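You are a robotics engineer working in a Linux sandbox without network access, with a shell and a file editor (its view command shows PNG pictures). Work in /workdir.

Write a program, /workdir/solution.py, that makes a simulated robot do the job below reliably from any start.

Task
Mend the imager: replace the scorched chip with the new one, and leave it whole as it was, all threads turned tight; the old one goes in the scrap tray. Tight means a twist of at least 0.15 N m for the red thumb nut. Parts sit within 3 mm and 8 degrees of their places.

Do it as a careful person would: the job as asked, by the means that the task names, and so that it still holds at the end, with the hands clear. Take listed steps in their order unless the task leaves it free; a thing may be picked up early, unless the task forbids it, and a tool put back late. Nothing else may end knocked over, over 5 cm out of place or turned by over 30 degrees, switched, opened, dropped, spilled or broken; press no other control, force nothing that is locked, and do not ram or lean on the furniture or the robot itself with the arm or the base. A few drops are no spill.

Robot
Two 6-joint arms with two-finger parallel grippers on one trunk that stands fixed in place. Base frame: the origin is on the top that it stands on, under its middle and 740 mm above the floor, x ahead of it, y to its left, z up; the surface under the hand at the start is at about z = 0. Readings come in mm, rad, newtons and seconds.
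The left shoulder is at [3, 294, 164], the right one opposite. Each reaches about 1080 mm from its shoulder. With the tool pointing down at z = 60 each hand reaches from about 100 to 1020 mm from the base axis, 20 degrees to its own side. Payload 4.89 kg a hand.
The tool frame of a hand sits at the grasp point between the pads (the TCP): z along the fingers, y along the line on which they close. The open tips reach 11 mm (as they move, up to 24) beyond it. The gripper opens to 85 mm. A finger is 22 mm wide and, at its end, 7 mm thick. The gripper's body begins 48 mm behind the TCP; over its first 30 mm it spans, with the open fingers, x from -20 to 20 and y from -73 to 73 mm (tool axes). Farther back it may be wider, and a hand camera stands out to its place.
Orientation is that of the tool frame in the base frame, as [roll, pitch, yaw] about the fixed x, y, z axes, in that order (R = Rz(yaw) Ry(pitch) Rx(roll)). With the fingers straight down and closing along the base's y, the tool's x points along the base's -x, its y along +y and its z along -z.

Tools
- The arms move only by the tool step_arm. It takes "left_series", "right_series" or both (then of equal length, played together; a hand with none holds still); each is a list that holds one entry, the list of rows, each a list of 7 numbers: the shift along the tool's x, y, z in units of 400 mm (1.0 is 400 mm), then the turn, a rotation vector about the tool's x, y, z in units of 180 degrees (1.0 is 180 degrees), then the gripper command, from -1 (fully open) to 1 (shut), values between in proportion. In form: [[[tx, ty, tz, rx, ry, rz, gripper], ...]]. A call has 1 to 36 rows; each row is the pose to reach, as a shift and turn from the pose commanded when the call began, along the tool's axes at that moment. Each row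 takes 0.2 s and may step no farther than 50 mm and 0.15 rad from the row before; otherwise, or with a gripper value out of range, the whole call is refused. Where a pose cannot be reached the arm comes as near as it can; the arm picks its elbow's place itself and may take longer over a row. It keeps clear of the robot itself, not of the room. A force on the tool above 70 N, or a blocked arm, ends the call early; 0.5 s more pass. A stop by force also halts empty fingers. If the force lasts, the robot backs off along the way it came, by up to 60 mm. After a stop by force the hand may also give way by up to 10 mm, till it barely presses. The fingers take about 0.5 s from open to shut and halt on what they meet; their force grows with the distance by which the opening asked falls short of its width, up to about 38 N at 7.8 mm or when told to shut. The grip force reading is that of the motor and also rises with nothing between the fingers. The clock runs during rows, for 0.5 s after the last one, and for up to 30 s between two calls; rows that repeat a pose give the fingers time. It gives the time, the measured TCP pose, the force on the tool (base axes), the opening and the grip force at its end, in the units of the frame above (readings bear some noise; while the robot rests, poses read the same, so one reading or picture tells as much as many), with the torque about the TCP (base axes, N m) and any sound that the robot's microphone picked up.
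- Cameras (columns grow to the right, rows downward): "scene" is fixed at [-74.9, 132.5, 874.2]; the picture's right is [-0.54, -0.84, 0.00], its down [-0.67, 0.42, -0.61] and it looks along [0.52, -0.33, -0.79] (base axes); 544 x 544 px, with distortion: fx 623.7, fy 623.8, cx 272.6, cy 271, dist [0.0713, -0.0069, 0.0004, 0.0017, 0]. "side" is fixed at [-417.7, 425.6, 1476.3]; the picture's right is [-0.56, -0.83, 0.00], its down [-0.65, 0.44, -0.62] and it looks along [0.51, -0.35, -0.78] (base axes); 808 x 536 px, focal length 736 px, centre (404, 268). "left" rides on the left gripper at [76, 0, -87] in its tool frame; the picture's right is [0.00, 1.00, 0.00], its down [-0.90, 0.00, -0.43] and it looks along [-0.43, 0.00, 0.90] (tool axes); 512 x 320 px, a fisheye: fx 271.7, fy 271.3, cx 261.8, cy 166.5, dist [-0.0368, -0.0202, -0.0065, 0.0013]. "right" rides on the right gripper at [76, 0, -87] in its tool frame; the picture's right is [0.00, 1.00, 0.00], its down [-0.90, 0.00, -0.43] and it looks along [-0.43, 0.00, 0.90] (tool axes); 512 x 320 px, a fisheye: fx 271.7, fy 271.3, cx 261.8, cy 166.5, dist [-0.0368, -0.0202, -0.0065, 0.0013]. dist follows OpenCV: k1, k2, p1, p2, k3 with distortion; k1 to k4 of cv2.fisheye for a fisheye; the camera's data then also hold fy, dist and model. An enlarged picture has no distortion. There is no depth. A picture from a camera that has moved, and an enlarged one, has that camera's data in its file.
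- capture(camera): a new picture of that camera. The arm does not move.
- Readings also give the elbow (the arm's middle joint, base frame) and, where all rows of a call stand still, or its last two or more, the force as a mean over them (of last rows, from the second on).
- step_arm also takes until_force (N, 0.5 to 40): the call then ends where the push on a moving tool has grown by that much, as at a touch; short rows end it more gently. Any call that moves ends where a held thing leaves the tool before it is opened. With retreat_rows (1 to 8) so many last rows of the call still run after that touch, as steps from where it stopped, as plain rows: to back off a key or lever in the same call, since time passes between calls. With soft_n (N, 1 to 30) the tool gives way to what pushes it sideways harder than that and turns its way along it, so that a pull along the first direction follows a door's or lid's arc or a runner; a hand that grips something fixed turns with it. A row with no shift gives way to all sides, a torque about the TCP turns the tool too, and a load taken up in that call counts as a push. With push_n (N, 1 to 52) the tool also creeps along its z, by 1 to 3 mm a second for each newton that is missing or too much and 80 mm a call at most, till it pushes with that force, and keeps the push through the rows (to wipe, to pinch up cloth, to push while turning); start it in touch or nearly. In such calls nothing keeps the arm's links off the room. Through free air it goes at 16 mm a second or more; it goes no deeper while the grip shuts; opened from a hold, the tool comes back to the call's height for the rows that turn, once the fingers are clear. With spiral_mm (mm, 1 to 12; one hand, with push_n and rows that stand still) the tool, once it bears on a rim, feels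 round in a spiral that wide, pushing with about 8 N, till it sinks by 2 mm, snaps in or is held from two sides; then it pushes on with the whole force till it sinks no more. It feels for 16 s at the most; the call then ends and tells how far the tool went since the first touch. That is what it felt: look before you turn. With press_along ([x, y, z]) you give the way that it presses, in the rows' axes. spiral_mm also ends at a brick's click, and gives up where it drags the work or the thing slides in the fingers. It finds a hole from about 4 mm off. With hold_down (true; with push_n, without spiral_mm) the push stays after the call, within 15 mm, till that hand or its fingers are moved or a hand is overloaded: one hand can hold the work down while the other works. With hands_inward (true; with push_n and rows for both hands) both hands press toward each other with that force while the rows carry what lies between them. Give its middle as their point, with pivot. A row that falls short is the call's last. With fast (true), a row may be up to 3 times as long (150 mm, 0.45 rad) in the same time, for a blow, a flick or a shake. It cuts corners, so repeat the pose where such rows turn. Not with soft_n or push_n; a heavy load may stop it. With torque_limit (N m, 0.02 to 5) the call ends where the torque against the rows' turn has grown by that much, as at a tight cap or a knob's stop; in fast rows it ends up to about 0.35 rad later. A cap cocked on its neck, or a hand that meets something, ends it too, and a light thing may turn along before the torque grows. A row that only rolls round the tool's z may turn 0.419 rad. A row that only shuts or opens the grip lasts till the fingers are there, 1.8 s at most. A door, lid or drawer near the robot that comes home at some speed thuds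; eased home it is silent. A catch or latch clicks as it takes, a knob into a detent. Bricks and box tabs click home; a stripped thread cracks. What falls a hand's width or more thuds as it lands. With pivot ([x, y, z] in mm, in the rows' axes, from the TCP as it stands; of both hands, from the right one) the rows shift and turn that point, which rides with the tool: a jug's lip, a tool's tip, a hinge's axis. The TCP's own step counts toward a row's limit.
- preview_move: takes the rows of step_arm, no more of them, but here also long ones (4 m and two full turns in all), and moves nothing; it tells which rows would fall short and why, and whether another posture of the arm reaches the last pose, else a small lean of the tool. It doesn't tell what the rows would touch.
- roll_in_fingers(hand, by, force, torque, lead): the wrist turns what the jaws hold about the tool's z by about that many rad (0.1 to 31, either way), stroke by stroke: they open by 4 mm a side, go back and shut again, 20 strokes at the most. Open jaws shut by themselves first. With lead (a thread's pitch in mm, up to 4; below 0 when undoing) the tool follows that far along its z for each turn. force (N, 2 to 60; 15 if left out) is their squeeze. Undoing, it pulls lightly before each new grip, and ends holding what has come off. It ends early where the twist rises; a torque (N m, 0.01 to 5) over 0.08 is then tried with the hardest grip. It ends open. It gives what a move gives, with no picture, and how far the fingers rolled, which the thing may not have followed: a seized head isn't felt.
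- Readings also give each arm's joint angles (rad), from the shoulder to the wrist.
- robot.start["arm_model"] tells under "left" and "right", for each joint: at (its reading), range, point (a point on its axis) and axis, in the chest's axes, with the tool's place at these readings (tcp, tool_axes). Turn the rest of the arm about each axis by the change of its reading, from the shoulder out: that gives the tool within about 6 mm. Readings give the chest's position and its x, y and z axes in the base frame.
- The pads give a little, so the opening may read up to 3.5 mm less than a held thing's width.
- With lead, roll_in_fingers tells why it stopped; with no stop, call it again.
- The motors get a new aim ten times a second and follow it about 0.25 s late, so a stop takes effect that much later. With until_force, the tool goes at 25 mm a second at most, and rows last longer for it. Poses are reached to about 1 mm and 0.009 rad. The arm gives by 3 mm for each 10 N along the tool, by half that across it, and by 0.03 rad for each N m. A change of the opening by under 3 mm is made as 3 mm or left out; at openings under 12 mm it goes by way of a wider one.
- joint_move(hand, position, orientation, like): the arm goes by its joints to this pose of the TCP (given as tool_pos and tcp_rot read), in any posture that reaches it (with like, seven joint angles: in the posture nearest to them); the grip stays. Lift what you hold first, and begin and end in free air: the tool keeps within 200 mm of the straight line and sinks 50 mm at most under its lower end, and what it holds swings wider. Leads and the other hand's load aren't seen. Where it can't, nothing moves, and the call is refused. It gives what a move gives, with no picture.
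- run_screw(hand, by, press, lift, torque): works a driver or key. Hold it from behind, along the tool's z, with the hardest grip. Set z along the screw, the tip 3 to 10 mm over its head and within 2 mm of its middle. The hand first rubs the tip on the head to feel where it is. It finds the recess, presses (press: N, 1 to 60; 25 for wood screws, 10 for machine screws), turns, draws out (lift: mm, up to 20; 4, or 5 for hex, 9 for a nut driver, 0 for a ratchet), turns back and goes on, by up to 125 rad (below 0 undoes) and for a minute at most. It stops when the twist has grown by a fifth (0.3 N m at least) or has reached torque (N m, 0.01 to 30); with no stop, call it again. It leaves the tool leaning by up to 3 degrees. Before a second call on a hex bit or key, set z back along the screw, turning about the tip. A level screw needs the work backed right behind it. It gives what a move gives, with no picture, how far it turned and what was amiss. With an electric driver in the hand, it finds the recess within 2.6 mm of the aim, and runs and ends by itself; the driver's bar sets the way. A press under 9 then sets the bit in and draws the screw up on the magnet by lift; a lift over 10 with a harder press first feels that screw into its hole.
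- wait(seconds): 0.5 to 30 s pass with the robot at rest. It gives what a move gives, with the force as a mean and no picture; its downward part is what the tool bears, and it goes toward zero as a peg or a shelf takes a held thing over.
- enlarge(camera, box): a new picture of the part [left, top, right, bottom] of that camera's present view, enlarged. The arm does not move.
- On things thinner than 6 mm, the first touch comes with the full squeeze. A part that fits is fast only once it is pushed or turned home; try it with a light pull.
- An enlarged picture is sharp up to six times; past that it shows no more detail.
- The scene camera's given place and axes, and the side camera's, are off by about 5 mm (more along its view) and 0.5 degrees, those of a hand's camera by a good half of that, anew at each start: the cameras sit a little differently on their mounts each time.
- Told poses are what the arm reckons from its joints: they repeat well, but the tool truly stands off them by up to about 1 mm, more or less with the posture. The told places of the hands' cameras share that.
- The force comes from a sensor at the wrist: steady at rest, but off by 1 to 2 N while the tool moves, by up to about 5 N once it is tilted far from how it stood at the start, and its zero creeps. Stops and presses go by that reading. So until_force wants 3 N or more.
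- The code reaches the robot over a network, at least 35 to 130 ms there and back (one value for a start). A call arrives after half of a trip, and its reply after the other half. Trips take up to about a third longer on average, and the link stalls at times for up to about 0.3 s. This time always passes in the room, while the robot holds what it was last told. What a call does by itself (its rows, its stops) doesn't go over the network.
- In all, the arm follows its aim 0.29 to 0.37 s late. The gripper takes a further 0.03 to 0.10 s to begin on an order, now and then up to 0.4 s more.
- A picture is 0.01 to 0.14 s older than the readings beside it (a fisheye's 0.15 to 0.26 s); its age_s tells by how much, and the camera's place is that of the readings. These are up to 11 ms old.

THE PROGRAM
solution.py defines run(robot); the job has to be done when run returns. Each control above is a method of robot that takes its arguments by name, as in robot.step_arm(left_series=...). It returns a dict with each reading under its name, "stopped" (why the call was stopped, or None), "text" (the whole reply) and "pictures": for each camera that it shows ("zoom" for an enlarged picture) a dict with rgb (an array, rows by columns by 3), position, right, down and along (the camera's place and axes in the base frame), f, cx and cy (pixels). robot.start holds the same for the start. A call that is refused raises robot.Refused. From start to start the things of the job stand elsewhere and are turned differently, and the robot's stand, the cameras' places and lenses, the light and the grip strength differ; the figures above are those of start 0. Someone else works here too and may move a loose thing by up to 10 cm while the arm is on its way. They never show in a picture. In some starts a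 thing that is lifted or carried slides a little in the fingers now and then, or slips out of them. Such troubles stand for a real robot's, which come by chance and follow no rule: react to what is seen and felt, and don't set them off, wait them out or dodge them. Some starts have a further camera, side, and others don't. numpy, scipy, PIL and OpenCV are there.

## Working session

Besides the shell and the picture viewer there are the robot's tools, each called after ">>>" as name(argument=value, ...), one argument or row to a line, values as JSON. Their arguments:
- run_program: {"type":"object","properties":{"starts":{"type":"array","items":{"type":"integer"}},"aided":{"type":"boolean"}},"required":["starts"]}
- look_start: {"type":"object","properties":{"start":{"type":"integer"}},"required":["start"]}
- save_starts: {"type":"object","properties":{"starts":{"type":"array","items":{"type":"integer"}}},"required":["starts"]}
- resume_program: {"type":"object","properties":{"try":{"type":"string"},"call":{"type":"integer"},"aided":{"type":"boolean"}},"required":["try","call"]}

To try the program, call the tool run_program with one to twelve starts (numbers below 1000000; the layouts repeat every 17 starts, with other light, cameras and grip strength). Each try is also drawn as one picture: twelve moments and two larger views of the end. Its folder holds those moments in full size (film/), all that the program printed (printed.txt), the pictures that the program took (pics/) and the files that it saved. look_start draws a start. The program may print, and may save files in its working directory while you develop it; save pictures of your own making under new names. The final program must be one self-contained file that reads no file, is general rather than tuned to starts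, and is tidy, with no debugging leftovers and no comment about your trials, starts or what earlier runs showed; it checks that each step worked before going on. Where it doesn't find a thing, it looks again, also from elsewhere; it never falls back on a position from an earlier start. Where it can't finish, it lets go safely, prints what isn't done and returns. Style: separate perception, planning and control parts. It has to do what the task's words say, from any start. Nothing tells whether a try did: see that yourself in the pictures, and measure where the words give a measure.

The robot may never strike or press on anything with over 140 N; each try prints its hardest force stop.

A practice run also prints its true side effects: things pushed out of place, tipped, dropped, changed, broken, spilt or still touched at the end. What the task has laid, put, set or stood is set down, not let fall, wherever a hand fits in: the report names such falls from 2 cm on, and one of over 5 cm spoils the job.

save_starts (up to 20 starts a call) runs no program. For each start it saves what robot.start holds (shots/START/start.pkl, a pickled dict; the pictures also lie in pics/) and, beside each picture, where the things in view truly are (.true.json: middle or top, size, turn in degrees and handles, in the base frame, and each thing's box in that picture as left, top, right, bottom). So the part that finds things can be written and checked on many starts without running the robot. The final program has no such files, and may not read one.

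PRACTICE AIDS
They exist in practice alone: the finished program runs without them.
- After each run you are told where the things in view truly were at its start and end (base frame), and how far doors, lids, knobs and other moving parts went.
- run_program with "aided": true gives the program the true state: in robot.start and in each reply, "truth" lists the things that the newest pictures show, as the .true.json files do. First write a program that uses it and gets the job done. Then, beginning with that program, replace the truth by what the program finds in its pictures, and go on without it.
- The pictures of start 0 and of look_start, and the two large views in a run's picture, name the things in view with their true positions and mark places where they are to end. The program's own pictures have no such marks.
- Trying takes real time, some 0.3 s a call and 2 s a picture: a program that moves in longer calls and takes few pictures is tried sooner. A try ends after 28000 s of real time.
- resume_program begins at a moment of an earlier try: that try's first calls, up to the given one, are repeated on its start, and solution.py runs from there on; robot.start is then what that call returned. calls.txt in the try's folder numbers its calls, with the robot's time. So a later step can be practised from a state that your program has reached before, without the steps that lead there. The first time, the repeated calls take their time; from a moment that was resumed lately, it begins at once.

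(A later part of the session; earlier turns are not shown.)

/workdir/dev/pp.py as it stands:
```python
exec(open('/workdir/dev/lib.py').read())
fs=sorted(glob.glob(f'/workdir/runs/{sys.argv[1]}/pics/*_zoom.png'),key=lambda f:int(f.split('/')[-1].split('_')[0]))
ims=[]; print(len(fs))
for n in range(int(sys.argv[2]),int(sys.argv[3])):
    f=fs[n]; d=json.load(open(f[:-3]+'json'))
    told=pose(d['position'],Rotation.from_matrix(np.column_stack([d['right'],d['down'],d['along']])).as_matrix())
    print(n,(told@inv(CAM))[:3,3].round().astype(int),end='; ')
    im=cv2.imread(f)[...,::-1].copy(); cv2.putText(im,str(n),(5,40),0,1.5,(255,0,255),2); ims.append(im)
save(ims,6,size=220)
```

```bash
cd /workdir && sed -n 95,190p src/20_things.py; python3 dev/pp.py 059_start1029 0 60 | tail -1 | cut -c1-1500
```

```text
def face_grips(y, thickness):
    return [grip for side in (1, -1)
            for grip in grips((0, side * y, thickness / 2), 4, thickness, seats=False, roll=np.pi / 2)]


def slab(width):
    return Shape(boxes=[(0, 0, 90, width, 0, 8)],
                 rings=[ring for z in (0, 8) for ring in (*at_studs(z, 3.25), (0, 0, z, 8))])


def chip(name, tone):
    return Thing(name, Shape(boxes=[(0, 0, 41.4, 31.4, 0, 9.7)], frames=[(0, 0, 9.8, 22, 13), (0, 0, 0, 24, 16)]),
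                 tone, lattice((-16.5, 16.5), (-9, 0, 9), (7,)) + lattice((-5, 5), (-12, 12), (7,)),
                 grips((0, 0, 6), 3, 32) + grips((0, 0, 6), 3, 42, (np.pi / 2, -np.pi / 2), seats=False)
                 + face_grips(11, 10),
                 pose(52 * UP), [(np.pi / 2, 0, 0), (-np.pi / 2, 0, 0), (0, np.pi / 2, 0), (np.pi, 0, 0)])


def nut(side):
    return Thing("thumb nut", Shape(drums=[(0, 0, 11.25, 22, 32), (0, 0, 5.1, 3, 22), (0, 0, 7.45, 0, 3)],
                                    rings=[(0, 0, 0, 2.67), (0, 0, 32, 2.67)]),
                 RED, lattice((-5, 5), (-5, 5), (27,)) + lattice((0,), (0,), (2, 7, 12, 17)),
                 grips((0, 0, 27), 6, 22, np.arange(12) * np.pi / 6), pose((side * STUD_X, 0, 85)),
                 [(0, 1.4, 0), (np.pi, 0, 0)], round=True)


RED = ((0.76, -0.45, -3), (4, 0.3, 1.5))
BASE_PLATE, BODY, LENS = (0, 0, 170, 100, 0, 6.5), (0, 0, 108, 70, 8, 49), (0, -60, 38, 50, 10, 50)
CHAMFERED = [(0, 0, 167, 97, 6.5, 8), (0, 0, 102, 64, 49, 52)]
CONNECTORS = [(0, 23.5, 56, 8, 2, 13), (0, -23.5, 56, 8, 2, 13)]


class Kit:
    """All things of the job."""

    def __init__(self):
        self.whole = Thing(
            "imager", Shape(boxes=[BASE_PLATE, BODY, (0, 0, 112, 56, 70, 72), (0, 0, 92, 34, 80, 85)],
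                            drums=at_studs(11.25, 107, 117)),
            RED, [(side * STUD_X + x, y, 113) for side in (1, -1) for x in (-4, 4) for y in (-4, 4)])
        self.housing = Thing(
            "housing", Shape(boxes=[BASE_PLATE, BODY, *mirrored(23.4, 14.85, 2.2, 9, 52, 55.3),
                                    *mirrored(19.9, 18.35, 9, 2.2, 52, 55.3)],
                             drums=at_studs(4.5, 52, 59.3) + at_studs(2.45, 59.3, STUD_TOP),
                             rings=mirrored(76.4, 40.4, 8.5, 3), blocks=[*CHAMFERED, LENS],
                             frames=[(0, 0, 8, 167, 97), (0, 0, 52, 102, 64), (0, 0, 52, 24, 16)]), (), [])
        self.tray = Thing(
            "scrap tray", Shape(frames=[(0, 0, 0, 130, 100), (0, 0, 25, 130, 100), (0, 0, 25, 123, 93),
                                        (0, 0, TRAY_FLOOR, 123, 93)],
                                blocks=[(0, 0, 130, 100, 0, TRAY_FLOOR)]
                                + [(side * 63, 0, 3, 99, 0, 25) for side in (1, -1)]
                                + [(0, side * 48, 129, 3, 0, 25) for side in (1, -1)]),
            ((0.36, -3, -1.4), (0.9, -0.33, 1)), lattice((-52, -20, 20, 52), (-37, 37), (12,)))
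        self.old_chip = chip("scorched chip", ((0.42, -0.42, -2), (0.8, -0.05, -0.08)))
        self.new_chip = chip("new chip", ((0.2, -0.36, -0.36), (0.58, 0.09, 2)))
        self.frame = Thing("contact frame", slab(36), ((0.38, -0.72, -1.1), (0.77, -0.22, 1)),
                           lattice((-28, -16, 16, 28), (-11, 11), (4,)),
                           grips((0, 0, 5), 3.5, 36) + end_grips(34, 5, 3.5, 36) + face_grips(13, 8),
                           pose(62 * UP), [(np.pi / 2, 0, 0), (0, np.pi / 2, 0)])
        self.board = Thing(
            "driver board", Shape(boxes=[(0, 0, 112, 56, 0, 2), *CONNECTORS, *mirrored(44, 21, 11, 9, 2, 3.4)],
                                  rings=[*at_studs(2, 3.25), (0, 0, 2, 8)],
                                  frames=[(0, side * 23.5, 13, 50, 3) for side in (1, -1)]),
            ((-0.7, -0.9, -2), (0.19, -0.17, 0.4)), lattice((-48, -28, -16, 16, 28, 48), (-8, 8), (1,)),
            grips((0, 0, 7), 4.8, 55) + face_grips(23.5, 13), pose(70 * UP), [(np.pi, 0, 0)])
        self.plate = Thing("backing plate", slab(28), ((-0.36, 0.21, -2), (0.36, 0.9, 0.6)),
                           lattice((-28, -16, 16, 28), (-8, 8), (4,)),
                           grips((0, 0, 5), 3, 28) + end_grips(44, 5, 1.7, 28) + face_grips(9, 8),
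                           pose(72 * UP), [(np.pi / 2, 0, 0), (0, np.pi / 2, 0)], reversible=True)
        self.cooler = Thing(
            "cooler", Shape(boxes=[(0, 0, 92, 34, 0, 5), *((k * 4.55, 0, 1.5, 34, 5, 20) for k in range(-4, 5))],
                            rings=at_studs(0, 3.25) + at_studs(5, 3.25)),
            ((0.21, -0.18, -0.9), (0.54, 0.14, 2)), lattice((-42, -28, 28, 42), (-10, 10), (3,)),
            grips((0, 0, 12), 6.7, 34) + face_grips(9, 20), pose(80 * UP), [(np.pi, 0, 0), (np.pi / 2, 0, 0)])
        self.nuts = [nut(1), nut(-1)]
        self.stack = [self.frame, self.board, self.plate, self.cooler]
        self.padded = [self.new_chip, self.frame]
        self.built_in = [self.old_chip, *self.stack, *self.nuts]
        self.all = [self.housing, self.tray, self.new_chip, *self.built_in]

    def assemble(self, imager):
        """Take the imager to stand whole at a pose."""
        self.housing.pose = imager
        for part in self.built_in:
            part.pose = self.seat_of(part)

    def seat_of(self, part):
        return self.housing.pose @ part.seat

    def placed(self, but=None):
        """The (shape, pose) pairs of the things whose places are known."""
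        return [(thing.shape, thing.pose) for thing in self.all if thing is not but and thing.pose is not None]


0 [ 450 -349  339]; 1 [ 280 -228  340]; 2 [219 -40 340]; 3 [ 302 -201  339]; 4 [ 243 -184  179]; 5 [ 241 -185  179]; 6 [ 240 -183  179]; 7 [ 243 -182  179]; 8 [ 450 -308  152]; 9 [ 249 -318   98]; 10 [ 248 -320   99]; 11 [ 248 -319  100]; 12 [ 246 -317  100]; 13 [ 248 -316   99]; 14 [ 269 -208  200]; 15 [167 -69  89]; 16 [167 -69 115]; 17 [ 216 -159  199]; 18 [ 387 -207   89]; 19 [ 387 -207  115]; 20 [ 242 -185  189]; 21 [ 241 -183  189]; 22 [ 240 -183  109]; 23 [ 337 -506   73]; 24 [ 337 -507  110]; 25 [ 241 -185  176]; 26 [ 271 -215   99]; 27 [ 457 -493   71]; 28 [ 427 -463  103]; 29 [ 430 -463  104]; 30 [ 242 -182  174]; 31 [ 240 -184   92]; 32 [ 427 -615   66]; 33 [ 427 -614  106]; 34 [ 242 -184  164]; 35 [ 241 -182  165]; 36 [ 241 -184   86]; 37 [ 527 -433   69]; 38 [ 527 -433  103]; 39 [ 448 -309  152]; 40 [ 241 -184  156]; 41 [ 243 -182  156]; 42 [ 240 -184   78]; 43 [ 447 -310   69]; 44 [ 448 -310  152]; 45 [ 448 -309  108]; 46 [ 450 -309  108]; 47 [ 248 -318   99]; 48 [ 222 -333   28]; 49 [ 322 -292   73]; 50 [ 321 -296  104]; 51 [ 319 -294  104]; 52 [ 319 -295   26]; 53 [ 242 -184  132]; 54 [ 240 -184  156]; 55 [ 243 -184  156]; 56 [ 528 -434  102]; 57 [ 526 -431  103]; 58 [ 654 -553  338]; 59 [ 526 -432   24]; 
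```

View /workdir/pics/a.png

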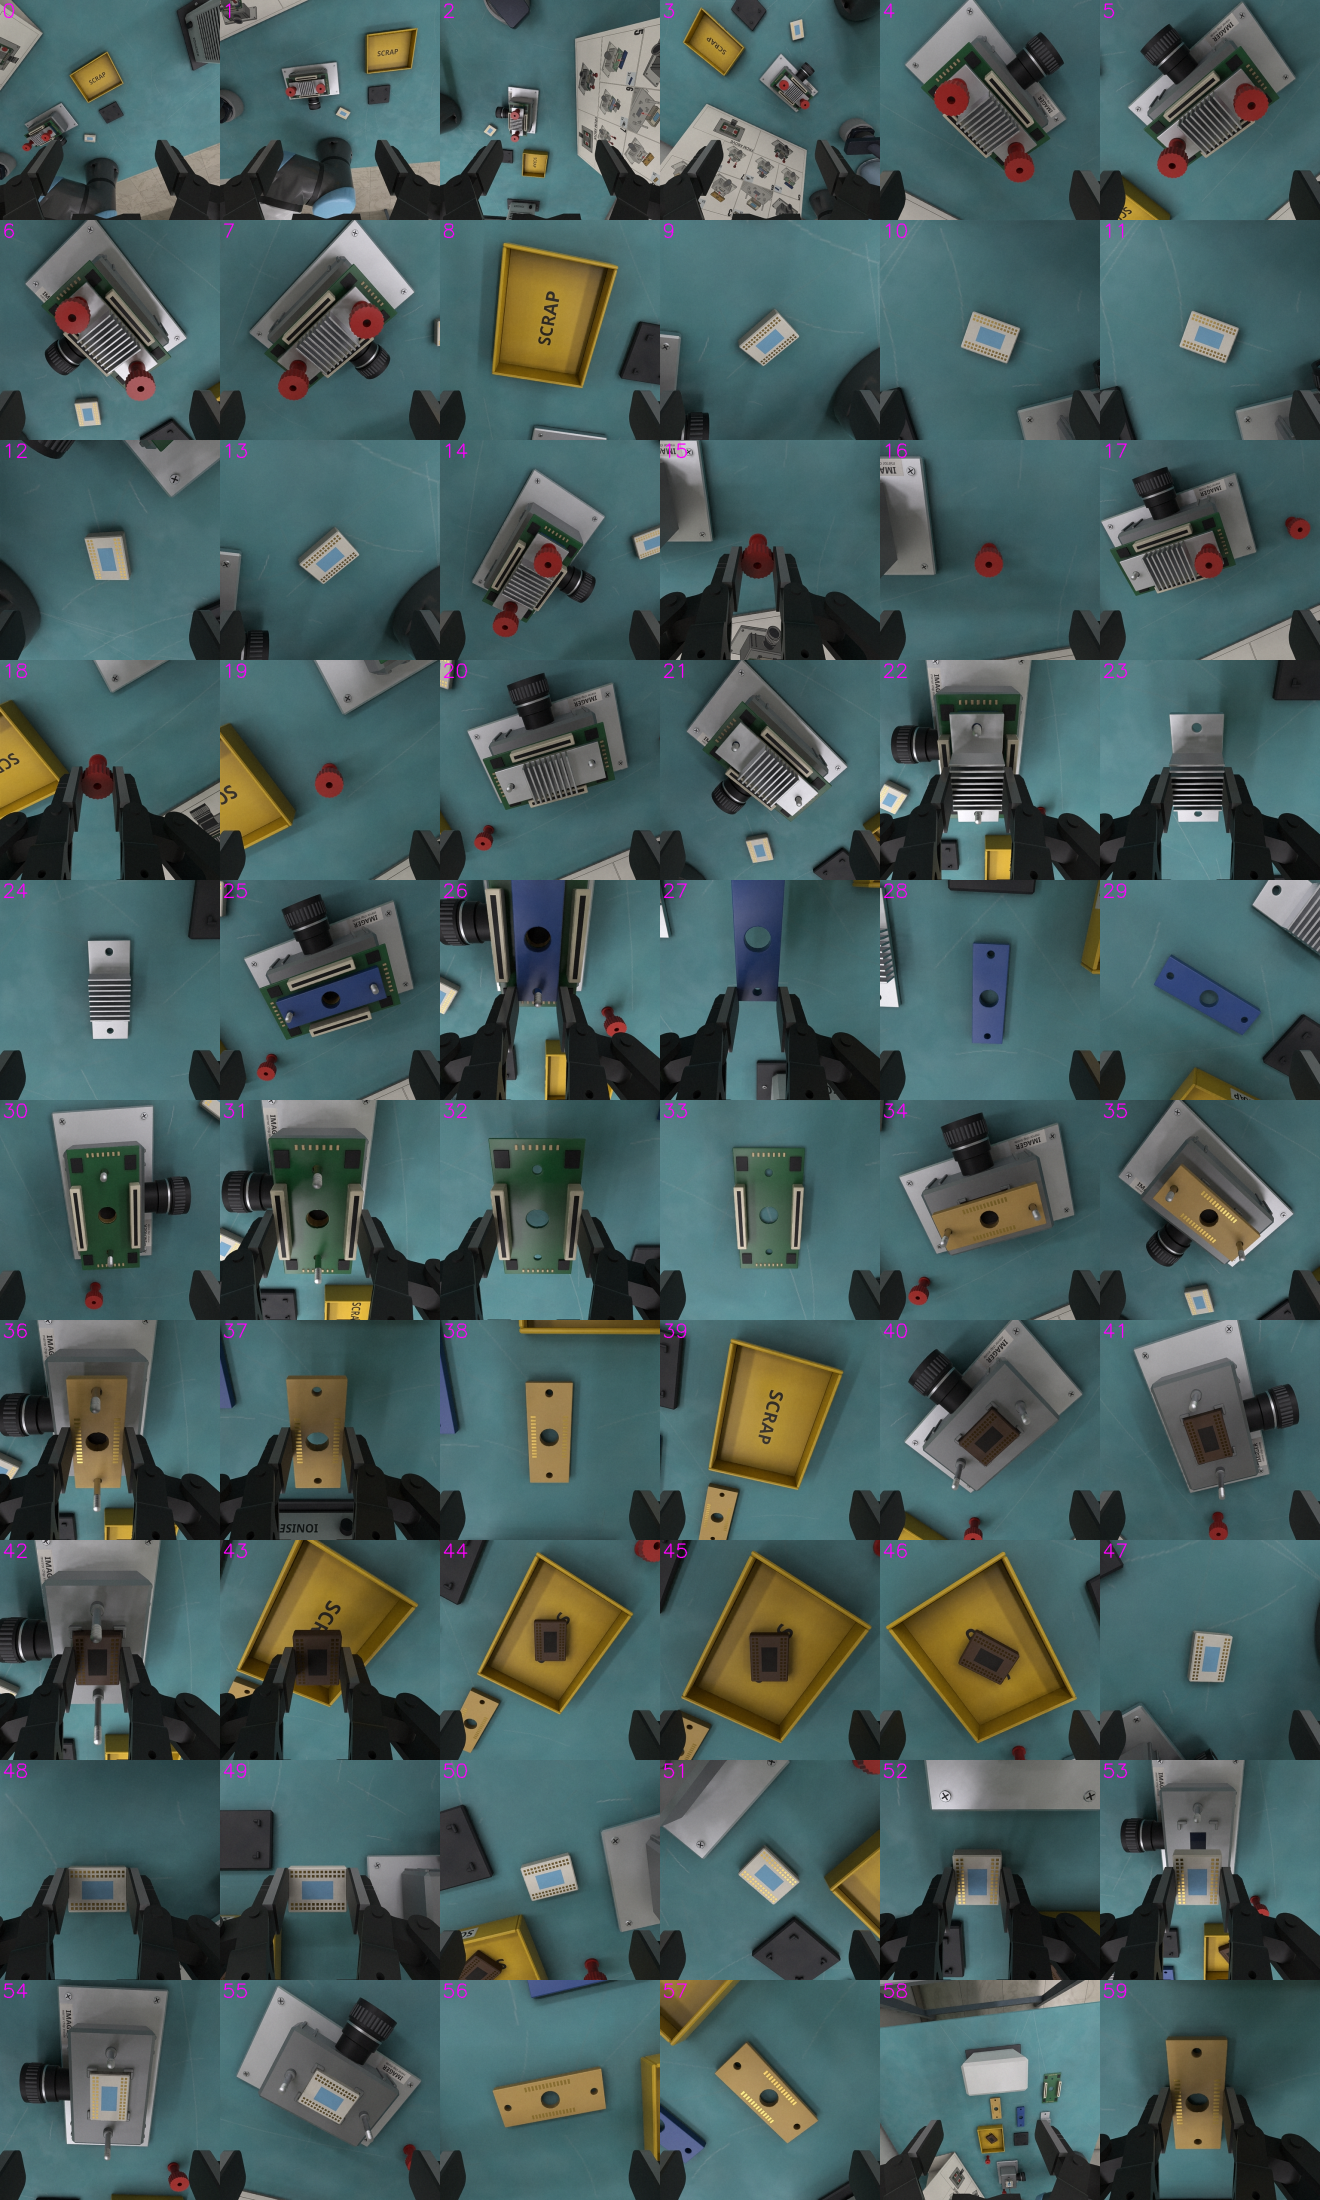

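```bash
cd /workdir && python3 - <<'EOF'
import glob,cv2,numpy as np
fs=sorted(glob.glob('/workdir/runs/059_start1029/pics/*_zoom.png'),key=lambda f:int(f.split('/')[-1].split('_')[0]))
out=[]
for n,(cx,cy) in [(49,(.45,.58)),(47,(.5,.53)),(54,(.5,.53)),(41,(.51,.54)),(45,(.5,.53)),(53,(.45,.33))]:
    im=cv2.imread(fs[n]); h,w=im.shape[:2]; r=int(.17*w)
    c=im[int(cy*h)-r:int(cy*h)+r,int(cx*w)-r:int(cx*w)+r]
    c=(255*(c/255.)**0.7).astype('uint8')
    out.append(cv2.resize(c,(400,400),interpolation=cv2.INTER_CUBIC))
cv2.imwrite('pics/m.png',np.vstack([np.hstack(out[:3]),np.hstack(out[3:])]))
EOF
```

```text
(no output)
```

View /workdir/pics/m.png

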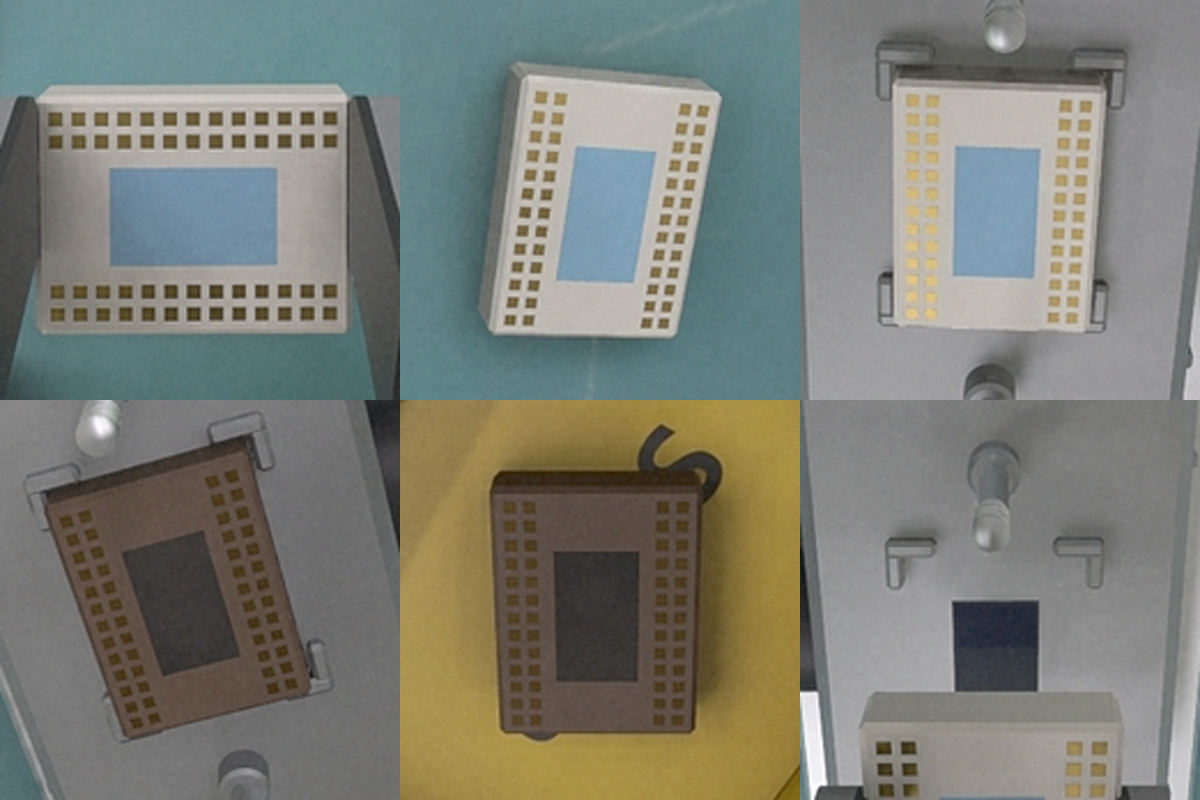

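>>> run_program(
  starts=[1035,1036,1037,1038,1039,1040,1041,1042],
)

```text
start 1035: the program ran to its end; ended at 1118 s after 652 calls; force stops 0; side effects: none; picture: runs/060_start1035/film.png
truly, at the start (base frame, mm): new chip middle [224.0, -259.0, 11.0], turned 21.0 degrees; chip driver board middle [342.0, -100.0, 76.0], turned -90.0 degrees; backing plate middle [342.0, -100.0, 76.0], turned -90.0 degrees; finned chip cooler middle [342.0, -100.0, 90.0], turned -90.0 degrees; red thumb nut middle [342.0, -63.0, 101.0], turned -90.0 degrees; red thumb nut middle [342.0, -137.0, 101.0], turned -90.0 degrees; scrap tray top [374.0, -315.0, 4.0], turned -90.0 degrees; imager leaflet middle [617.0, -101.0, 133.0], turned -109.0 degrees; chip carrier middle [263.0, -260.0, 6.0], turned -85.0 degrees
truly, at the end (base frame, mm): new chip middle [342.0, -100.0, 57.0], turned 90.0 degrees; chip driver board middle [342.0, -100.0, 77.0], turned -90.0 degrees; backing plate middle [342.0, -100.0, 76.0], turned -90.0 degrees; finned chip cooler middle [342.0, -100.0, 90.0], turned -90.0 degrees; red thumb nut middle [342.0, -63.0, 101.0], turned 70.0 degrees; red thumb nut middle [342.0, -137.0, 101.0], turned 35.0 degrees; scorched chip middle [374.0, -316.0, 9.0], turned -180.0 degrees; scrap tray top [374.0, -315.0, 4.0], turned -90.0 degrees; imager leaflet middle [617.0, -101.0, 133.0], turned -109.0 degrees; chip carrier middle [263.0, -260.0, 6.0], turned -85.0 degrees; scrap tray middle [374.0, -315.0, 13.0], turned -90.0 degrees
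The imager is mended.

start 1036: the program ran to its end; ended at 1229 s after 734 calls; force stops 0; side effects: none; picture: runs/060_start1036/film.png
truly, at the start (base frame, mm): new chip middle [435.0, -447.0, 5.0], turned 3.0 degrees; chip driver board middle [242.0, -182.0, 76.0], turned -45.0 degrees; backing plate middle [242.0, -182.0, 76.0], turned -45.0 degrees; finned chip cooler middle [242.0, -182.0, 90.0], turned -45.0 degrees; red thumb nut middle [216.0, -156.0, 101.0], turned -45.0 degrees; red thumb nut middle [268.0, -209.0, 101.0], turned -45.0 degrees; scorched chip middle [242.0, -182.0, 57.0], turned -45.0 degrees; scrap tray top [449.0, -308.0, 4.0], turned -45.0 degrees; imager leaflet middle [329.0, 14.0, 133.0], turned -57.0 degrees; chip carrier middle [346.0, -382.0, 6.0], turned -45.0 degrees; scrap tray middle [449.0, -308.0, 13.0], turned -45.0 degrees
truly, at the end (base frame, mm): new chip middle [242.0, -182.0, 57.0], turned -45.0 degrees; chip driver board middle [242.0, -183.0, 77.0], turned -45.0 degrees; backing plate middle [242.0, -182.0, 76.0], turned -45.0 degrees; finned chip cooler middle [242.0, -183.0, 90.0], turned -45.0 degrees; red thumb nut middle [216.0, -156.0, 101.0], turned 159.0 degrees; red thumb nut middle [268.0, -209.0, 101.0], turned 83.0 degrees; scorched chip middle [450.0, -307.0, 9.0], turned -105.0 degrees; scrap tray top [450.0, -307.0, 4.0], turned -45.0 degrees; imager leaflet middle [329.0, 14.0, 133.0], turned -57.0 degrees; chip carrier middle [346.0, -382.0, 6.0], turned -46.0 degrees; scrap tray middle [450.0, -307.0, 13.0], turned -45.0 degrees
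thumb nut: the part slipped out of the fingers; trying again
cooler: the part slipped out of the fingers; trying again
scorched chip: the part slipped out of the fingers; trying again
driver board: the part slipped out of the fingers; trying again
The imager is mended.

start 1037: the program ran to its end; ended at 1166 s after 640 calls; force stops 0; side effects: none; picture: runs/060_start1037/film.png
truly, at the start (base frame, mm): new chip middle [271.0, -152.0, 9.0], turned 52.0 degrees; chip driver board middle [342.0, -100.0, 76.0], turned -90.0 degrees; backing plate middle [342.0, -100.0, 76.0], turned -90.0 degrees; finned chip cooler middle [342.0, -100.0, 90.0], turned -90.0 degrees; red thumb nut middle [342.0, -63.0, 101.0], turned -90.0 degrees; red thumb nut middle [342.0, -137.0, 101.0], turned -90.0 degrees; scrap tray top [400.0, -335.0, 4.0], turned -90.0 degrees; imager leaflet middle [643.0, -51.0, 133.0], turned -82.0 degrees; scrap tray middle [400.0, -335.0, 13.0], turned -90.0 degrees
truly, at the end (base frame, mm): new chip middle [342.0, -100.0, 57.0], turned 89.0 degrees; chip driver board middle [342.0, -100.0, 77.0], turned -90.0 degrees; backing plate middle [342.0, -100.0, 76.0], turned -90.0 degrees; finned chip cooler middle [342.0, -100.0, 90.0], turned -90.0 degrees; red thumb nut middle [342.0, -63.0, 101.0], turned 31.0 degrees; red thumb nut middle [342.0, -137.0, 101.0], turned 26.0 degrees; scorched chip middle [400.0, -309.0, 9.0], turned 120.0 degrees; scrap tray top [400.0, -335.0, 4.0], turned -90.0 degrees; imager leaflet middle [643.0, -51.0, 133.0], turned -82.0 degrees; chip carrier middle [275.0, -315.0, 6.0], turned -90.0 degrees; scrap tray middle [400.0, -335.0, 13.0], turned -90.0 degrees
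scorched chip: something is in the way where the part was to go; trying again
The imager is mended.

start 1038: the program ran to its end; ended at 1326 s after 702 calls; force stops 0; side effects: none; picture: runs/060_start1038/film.png
truly, at the start (base frame, mm): new chip middle [344.0, -358.0, 5.0], turned -83.0 degrees; chip driver board middle [171.0, -112.0, 76.0], turned -45.0 degrees; backing plate middle [171.0, -112.0, 76.0], turned -45.0 degrees; finned chip cooler middle [171.0, -112.0, 90.0], turned -45.0 degrees; red thumb nut middle [145.0, -86.0, 101.0], turned -45.0 degrees; red thumb nut middle [197.0, -138.0, 101.0], turned -45.0 degrees; scrap tray top [378.0, -237.0, 4.0], turned -45.0 degrees; imager leaflet middle [363.0, 44.0, 133.0], turned -52.0 degrees; scrap tray middle [378.0, -237.0, 13.0], turned -45.0 degrees; chip carrier middle [276.0, -311.0, 6.0], turned -45.0 degrees
truly, at the end (base frame, mm): new chip middle [171.0, -112.0, 57.0], turned 136.0 degrees; chip driver board middle [171.0, -112.0, 77.0], turned -45.0 degrees; backing plate middle [172.0, -112.0, 76.0], turned -46.0 degrees; finned chip cooler middle [171.0, -111.0, 90.0], turned -45.0 degrees; red thumb nut middle [145.0, -86.0, 101.0], turned 122.0 degrees; red thumb nut middle [197.0, -138.0, 101.0], turned 97.0 degrees; scorched chip middle [379.0, -237.0, 9.0], turned -165.0 degrees; scrap tray top [378.0, -237.0, 4.0], turned -45.0 degrees; imager leaflet middle [363.0, 44.0, 133.0], turned -52.0 degrees; chip carrier middle [276.0, -311.0, 6.0], turned -45.0 degrees; scrap tray middle [378.0, -237.0, 13.0], turned -45.0 degrees
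thumb nut: the part slipped out of the fingers; trying again
new chip: the part slipped out of the fingers; trying again
The imager is mended.

start 1039: the program ran to its end; ended at 1212 s after 690 calls; force stops 0; side effects: none; picture: runs/060_start1039/film.png
truly, at the start (base frame, mm): new chip middle [132.0, -237.0, 5.0], turned 117.0 degrees; chip driver board middle [242.0, -112.0, 76.0], turned -45.0 degrees; backing plate middle [242.0, -112.0, 76.0], turned -45.0 degrees; finned chip cooler middle [242.0, -112.0, 90.0], turned -45.0 degrees; red thumb nut middle [216.0, -86.0, 101.0], turned -45.0 degrees; red thumb nut middle [268.0, -138.0, 101.0], turned -45.0 degrees; scorched chip middle [242.0, -112.0, 57.0], turned -45.0 degrees; scrap tray top [449.0, -237.0, 4.0], turned -45.0 degrees; imager leaflet middle [306.0, 77.0, 133.0], turned -41.0 degrees; chip carrier middle [346.0, -311.0, 6.0], turned -45.0 degrees; scrap tray middle [449.0, -237.0, 13.0], turned -45.0 degrees
truly, at the end (base frame, mm): new chip middle [242.0, -112.0, 57.0], turned 135.0 degrees; chip driver board middle [242.0, -112.0, 77.0], turned -45.0 degrees; backing plate middle [241.0, -112.0, 76.0], turned -45.0 degrees; finned chip cooler middle [242.0, -112.0, 90.0], turned -45.0 degrees; red thumb nut middle [216.0, -86.0, 101.0], turned 116.0 degrees; red thumb nut middle [268.0, -138.0, 101.0], turned 96.0 degrees; scorched chip middle [448.0, -237.0, 9.0], turned 15.0 degrees; scrap tray top [449.0, -237.0, 4.0], turned -45.0 degrees; imager leaflet middle [306.0, 77.0, 133.0], turned -41.0 degrees; chip carrier middle [346.0, -311.0, 6.0], turned -45.0 degrees; scrap tray middle [449.0, -237.0, 13.0], turned -45.0 degrees
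The imager is mended.

start 1040: the program ran to its end; ended at 1174 s after 662 calls; force stops 0; side effects: none; picture: runs/060_start1040/film.png
truly, at the start (base frame, mm): new chip middle [174.0, -108.0, 10.0], turned 105.0 degrees; chip driver board middle [242.0, -182.0, 76.0], turned -45.0 degrees; backing plate middle [242.0, -182.0, 76.0], turned -45.0 degrees; finned chip cooler middle [242.0, -182.0, 90.0], turned -45.0 degrees; red thumb nut middle [216.0, -156.0, 101.0], turned -45.0 degrees; red thumb nut middle [268.0, -209.0, 101.0], turned -45.0 degrees; scorched chip middle [242.0, -182.0, 57.0], turned -45.0 degrees; scrap tray top [449.0, -308.0, 4.0], turned -45.0 degrees; imager leaflet middle [360.0, 95.0, 133.0], turned -37.0 degrees; scrap tray middle [449.0, -308.0, 13.0], turned -45.0 degrees; chip carrier middle [346.0, -382.0, 6.0], turned -45.0 degrees
truly, at the end (base frame, mm): new chip middle [242.0, -182.0, 57.0], turned -46.0 degrees; chip driver board middle [242.0, -182.0, 77.0], turned -45.0 degrees; backing plate middle [242.0, -182.0, 76.0], turned -45.0 degrees; finned chip cooler middle [242.0, -182.0, 90.0], turned -46.0 degrees; red thumb nut middle [216.0, -156.0, 101.0], turned 133.0 degrees; red thumb nut middle [268.0, -209.0, 101.0], turned 116.0 degrees; scorched chip middle [449.0, -308.0, 9.0], turned -15.0 degrees; scrap tray top [449.0, -308.0, 4.0], turned -45.0 degrees; imager leaflet middle [360.0, 95.0, 133.0], turned -37.0 degrees; chip carrier middle [346.0, -382.0, 6.0], turned -45.0 degrees; scrap tray middle [449.0, -308.0, 13.0], turned -45.0 degrees
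thumb nut: the part slipped out of the fingers; trying again
The imager is mended.

start 1041: the program ran to its end; ended at 1120 s after 632 calls; force stops 0; side effects: none; picture: runs/060_start1041/film.png
truly, at the start (base frame, mm): new chip middle [179.0, -55.0, 5.0], turned 63.0 degrees; chip driver board middle [342.0, -100.0, 76.0], turned -90.0 degrees; backing plate middle [342.0, -100.0, 76.0], turned -90.0 degrees; finned chip cooler middle [342.0, -100.0, 90.0], turned -90.0 degrees; red thumb nut middle [342.0, -63.0, 101.0], turned -90.0 degrees; red thumb nut middle [342.0, -137.0, 101.0], turned -90.0 degrees; scrap tray top [388.0, -273.0, 4.0], turned -112.0 degrees; imager leaflet middle [616.0, 36.0, 133.0], turned -98.0 degrees; scrap tray middle [388.0, -273.0, 13.0], turned -112.0 degrees; chip carrier middle [275.0, -315.0, 6.0], turned -90.0 degrees
truly, at the end (base frame, mm): new chip middle [342.0, -100.0, 57.0], turned 90.0 degrees; chip driver board middle [342.0, -100.0, 77.0], turned -90.0 degrees; backing plate middle [342.0, -100.0, 76.0], turned -90.0 degrees; finned chip cooler middle [342.0, -100.0, 90.0], turned -90.0 degrees; red thumb nut middle [342.0, -63.0, 101.0], turned 44.0 degrees; red thumb nut middle [342.0, -137.0, 101.0], turned 7.0 degrees; scorched chip middle [389.0, -273.0, 9.0], turned -173.0 degrees; scrap tray top [388.0, -273.0, 4.0], turned -112.0 degrees; scrap tray middle [388.0, -273.0, 13.0], turned -112.0 degrees; imager leaflet middle [616.0, 36.0, 133.0], turned -98.0 degrees; chip carrier middle [275.0, -315.0, 6.0], turned -90.0 degrees
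The imager is mended.

start 1042: the program ran to its end; ended at 1143 s after 654 calls; force stops 0; side effects: none; picture: runs/060_start1042/film.png
truly, at the start (base frame, mm): new chip middle [109.0, -293.0, 5.0], turned 121.0 degrees; chip driver board middle [206.0, -147.0, 76.0], turned -45.0 degrees; backing plate middle [206.0, -147.0, 76.0], turned -45.0 degrees; finned chip cooler middle [206.0, -147.0, 90.0], turned -45.0 degrees; red thumb nut middle [180.0, -121.0, 101.0], turned -45.0 degrees; red thumb nut middle [233.0, -173.0, 101.0], turned -45.0 degrees; scrap tray top [414.0, -272.0, 4.0], turned -45.0 degrees; imager leaflet middle [262.0, 82.0, 133.0], turned -32.0 degrees; scrap tray middle [414.0, -272.0, 13.0], turned -45.0 degrees; chip carrier middle [311.0, -346.0, 6.0], turned -45.0 degrees
truly, at the end (base frame, mm): new chip middle [206.0, -147.0, 57.0], turned -45.0 degrees; chip driver board middle [207.0, -147.0, 77.0], turned -45.0 degrees; backing plate middle [207.0, -147.0, 76.0], turned -45.0 degrees; finned chip cooler middle [207.0, -147.0, 90.0], turned -46.0 degrees; red thumb nut middle [180.0, -121.0, 101.0], turned 101.0 degrees; red thumb nut middle [233.0, -173.0, 101.0], turned 45.0 degrees; scorched chip middle [413.0, -272.0, 9.0], turned 15.0 degrees; scrap tray top [414.0, -272.0, 4.0], turned -45.0 degrees; imager leaflet middle [262.0, 82.0, 133.0], turned -32.0 degrees; chip carrier middle [311.0, -346.0, 6.0], turned -45.0 degrees; scrap tray middle [414.0, -272.0, 13.0], turned -45.0 degrees
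The imager is mended.
```

```bash
cd /workdir && python3 - <<'EOF'
import glob,cv2,numpy as np
out=[]
for d in sorted(glob.glob('runs/059_*')+glob.glob('runs/060_*')):
    fs=sorted(glob.glob(d+'/pics/*_zoom.png'),key=lambda f:int(f.split('/')[-1].split('_')[0]))
    im=cv2.resize(cv2.imread(fs[-8]),(300,300),interpolation=cv2.INTER_AREA)
    cv2.putText(im,d[-4:],(5,22),0,0.7,(255,0,255),2); out.append(im)
cv2.imwrite('pics/m.png',np.vstack([np.hstack(out[k:k+4]) for k in range(0,16,4)]))
EOF
cmp solution.py runs/060_start1042/solution.py && cmp solution.py runs/059_start1027/solution.py && echo same
cat runs/059_*/printed.txt runs/060_*/printed.txt | sort | uniq -c; grep -l slipped runs/059_*/printed.txt runs/060_*/printed.txt | wc -l; grep -n "#" solution.py | grep -v "# -----" | cut -c1-150
```

```text
same
     16 The imager is mended.
      2 cooler: the part slipped out of the fingers; trying again
      1 driver board: the part slipped out of the fingers; trying again
      1 new chip: the fingers did not close on the part; trying again
      3 new chip: the part slipped out of the fingers; trying again
      1 scorched chip: something is in the way where the part was to go; trying again
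      3 scorched chip: the part slipped out of the fingers; trying again
      1 thumb nut: the fingers did not close on the part; trying again
      3 thumb nut: the part slipped out of the fingers; trying again
6
33:# Geometry: poses are 4 x 4 matrices, lengths are mm, angles are rad
200:# The things of the job, and the hand
205:NUT_ON_STUD = 5.0  # how far above its seat a nut rests before its thread has caught
208:LOOSE_HEIGHT = 32.0  # no loose thing that someone may have moved stands taller
210:CAMERA = (76, 0, -87)  # about where the hand camera is in the tool frame
221:    seats: bool = True  # whether it holds the part steadily enough to fit it
222:    play: float = 16  # how much wider than the part the fingers open
223:    roll: float = 0  # a right angle for a hold by the top and bottom faces
243:    tone: tuple  # bounds of its redness, blueness and brightness, set against the table's
244:    skin: list  # points that show this tone from most sides
246:    seat: np.ndarray = None  # its place in the imager
247:    lies: list = ()  # the turns in which it can lie other than upright
249:    reversible: bool = False  # it is the same upside down
412:# Perception: pictures
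416:GREY = 0.37  # the redness of grey, set against the table's
536:# Perception: a map of heights
627:# Perception: finding things in pictures
932:# Planning: routes, viewpoints, grasps and places to put things
935:ROOMY_PLACE = (330, -300, 120)  # the right arm is well clear of the rest of the robot with its hand here
1276:# Control: the arm
1390:# Control: looking for things
1556:# Control: handling the parts
1561:SNUG = 0.12  # N m
1562:TIGHT = (0.22, 0.22, 0.19, 0.17)  # N m: the more sweeps a nut has had, the less margin its readings need
1752:# The job
1932:    except Exception as trouble:  # whatever it is, the hand still has to let go safely
```

View /workdir/pics/m.png

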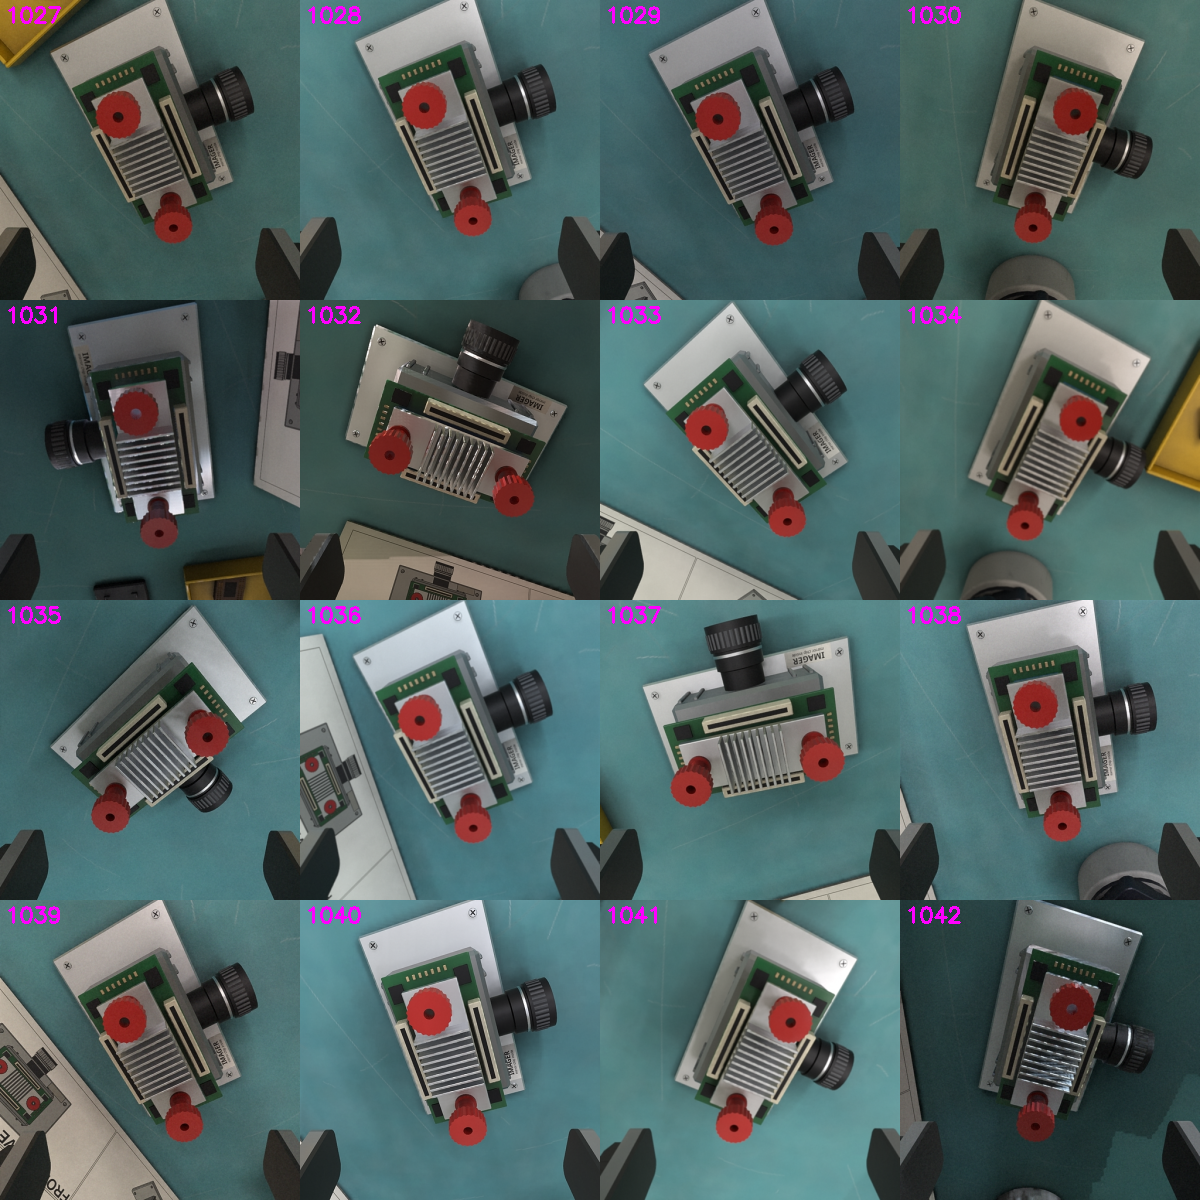

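View /workdir/runs/060_start1036/film.png

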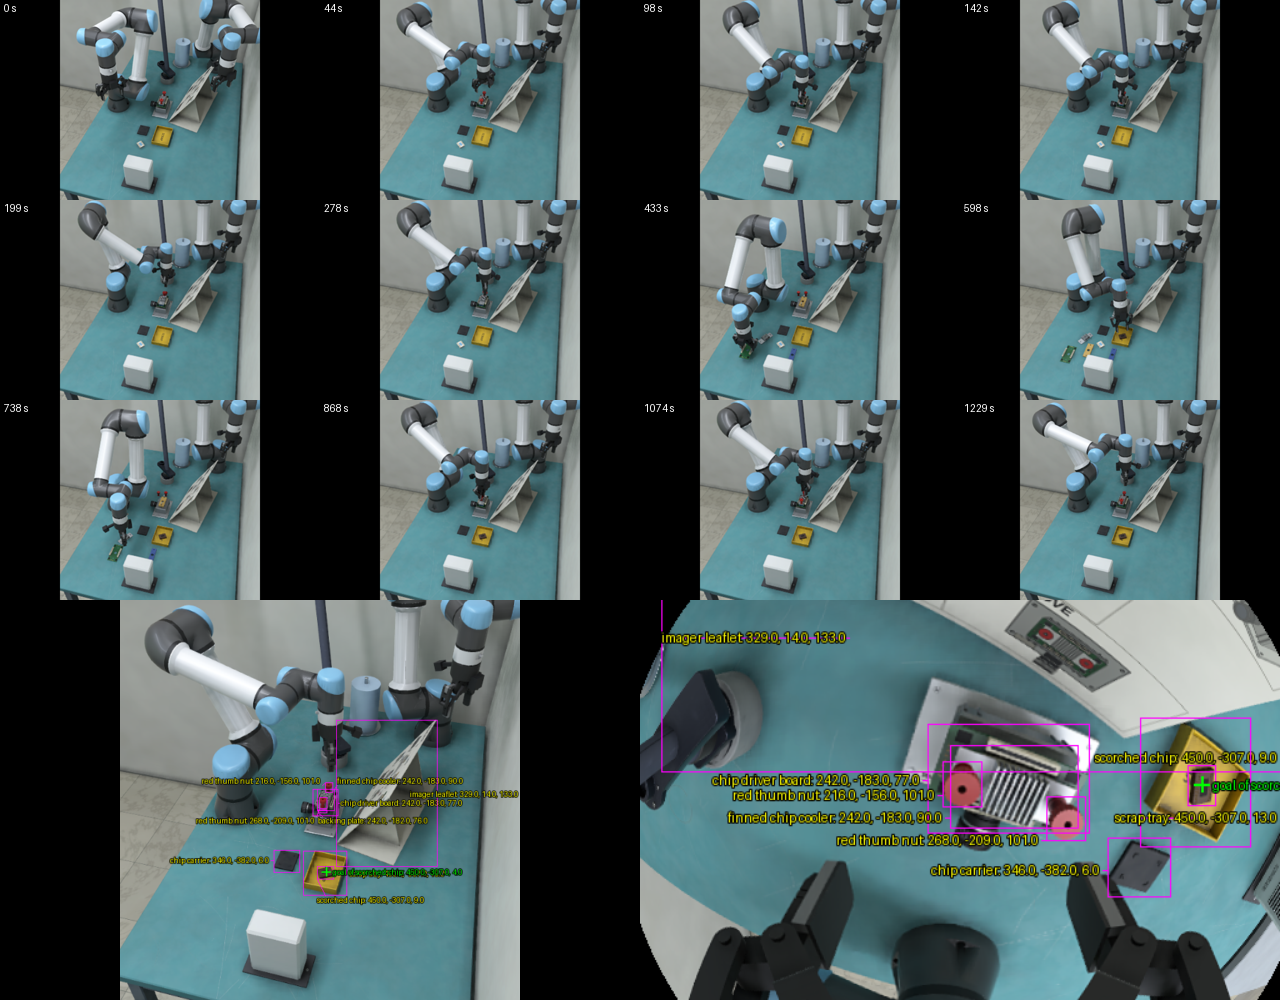

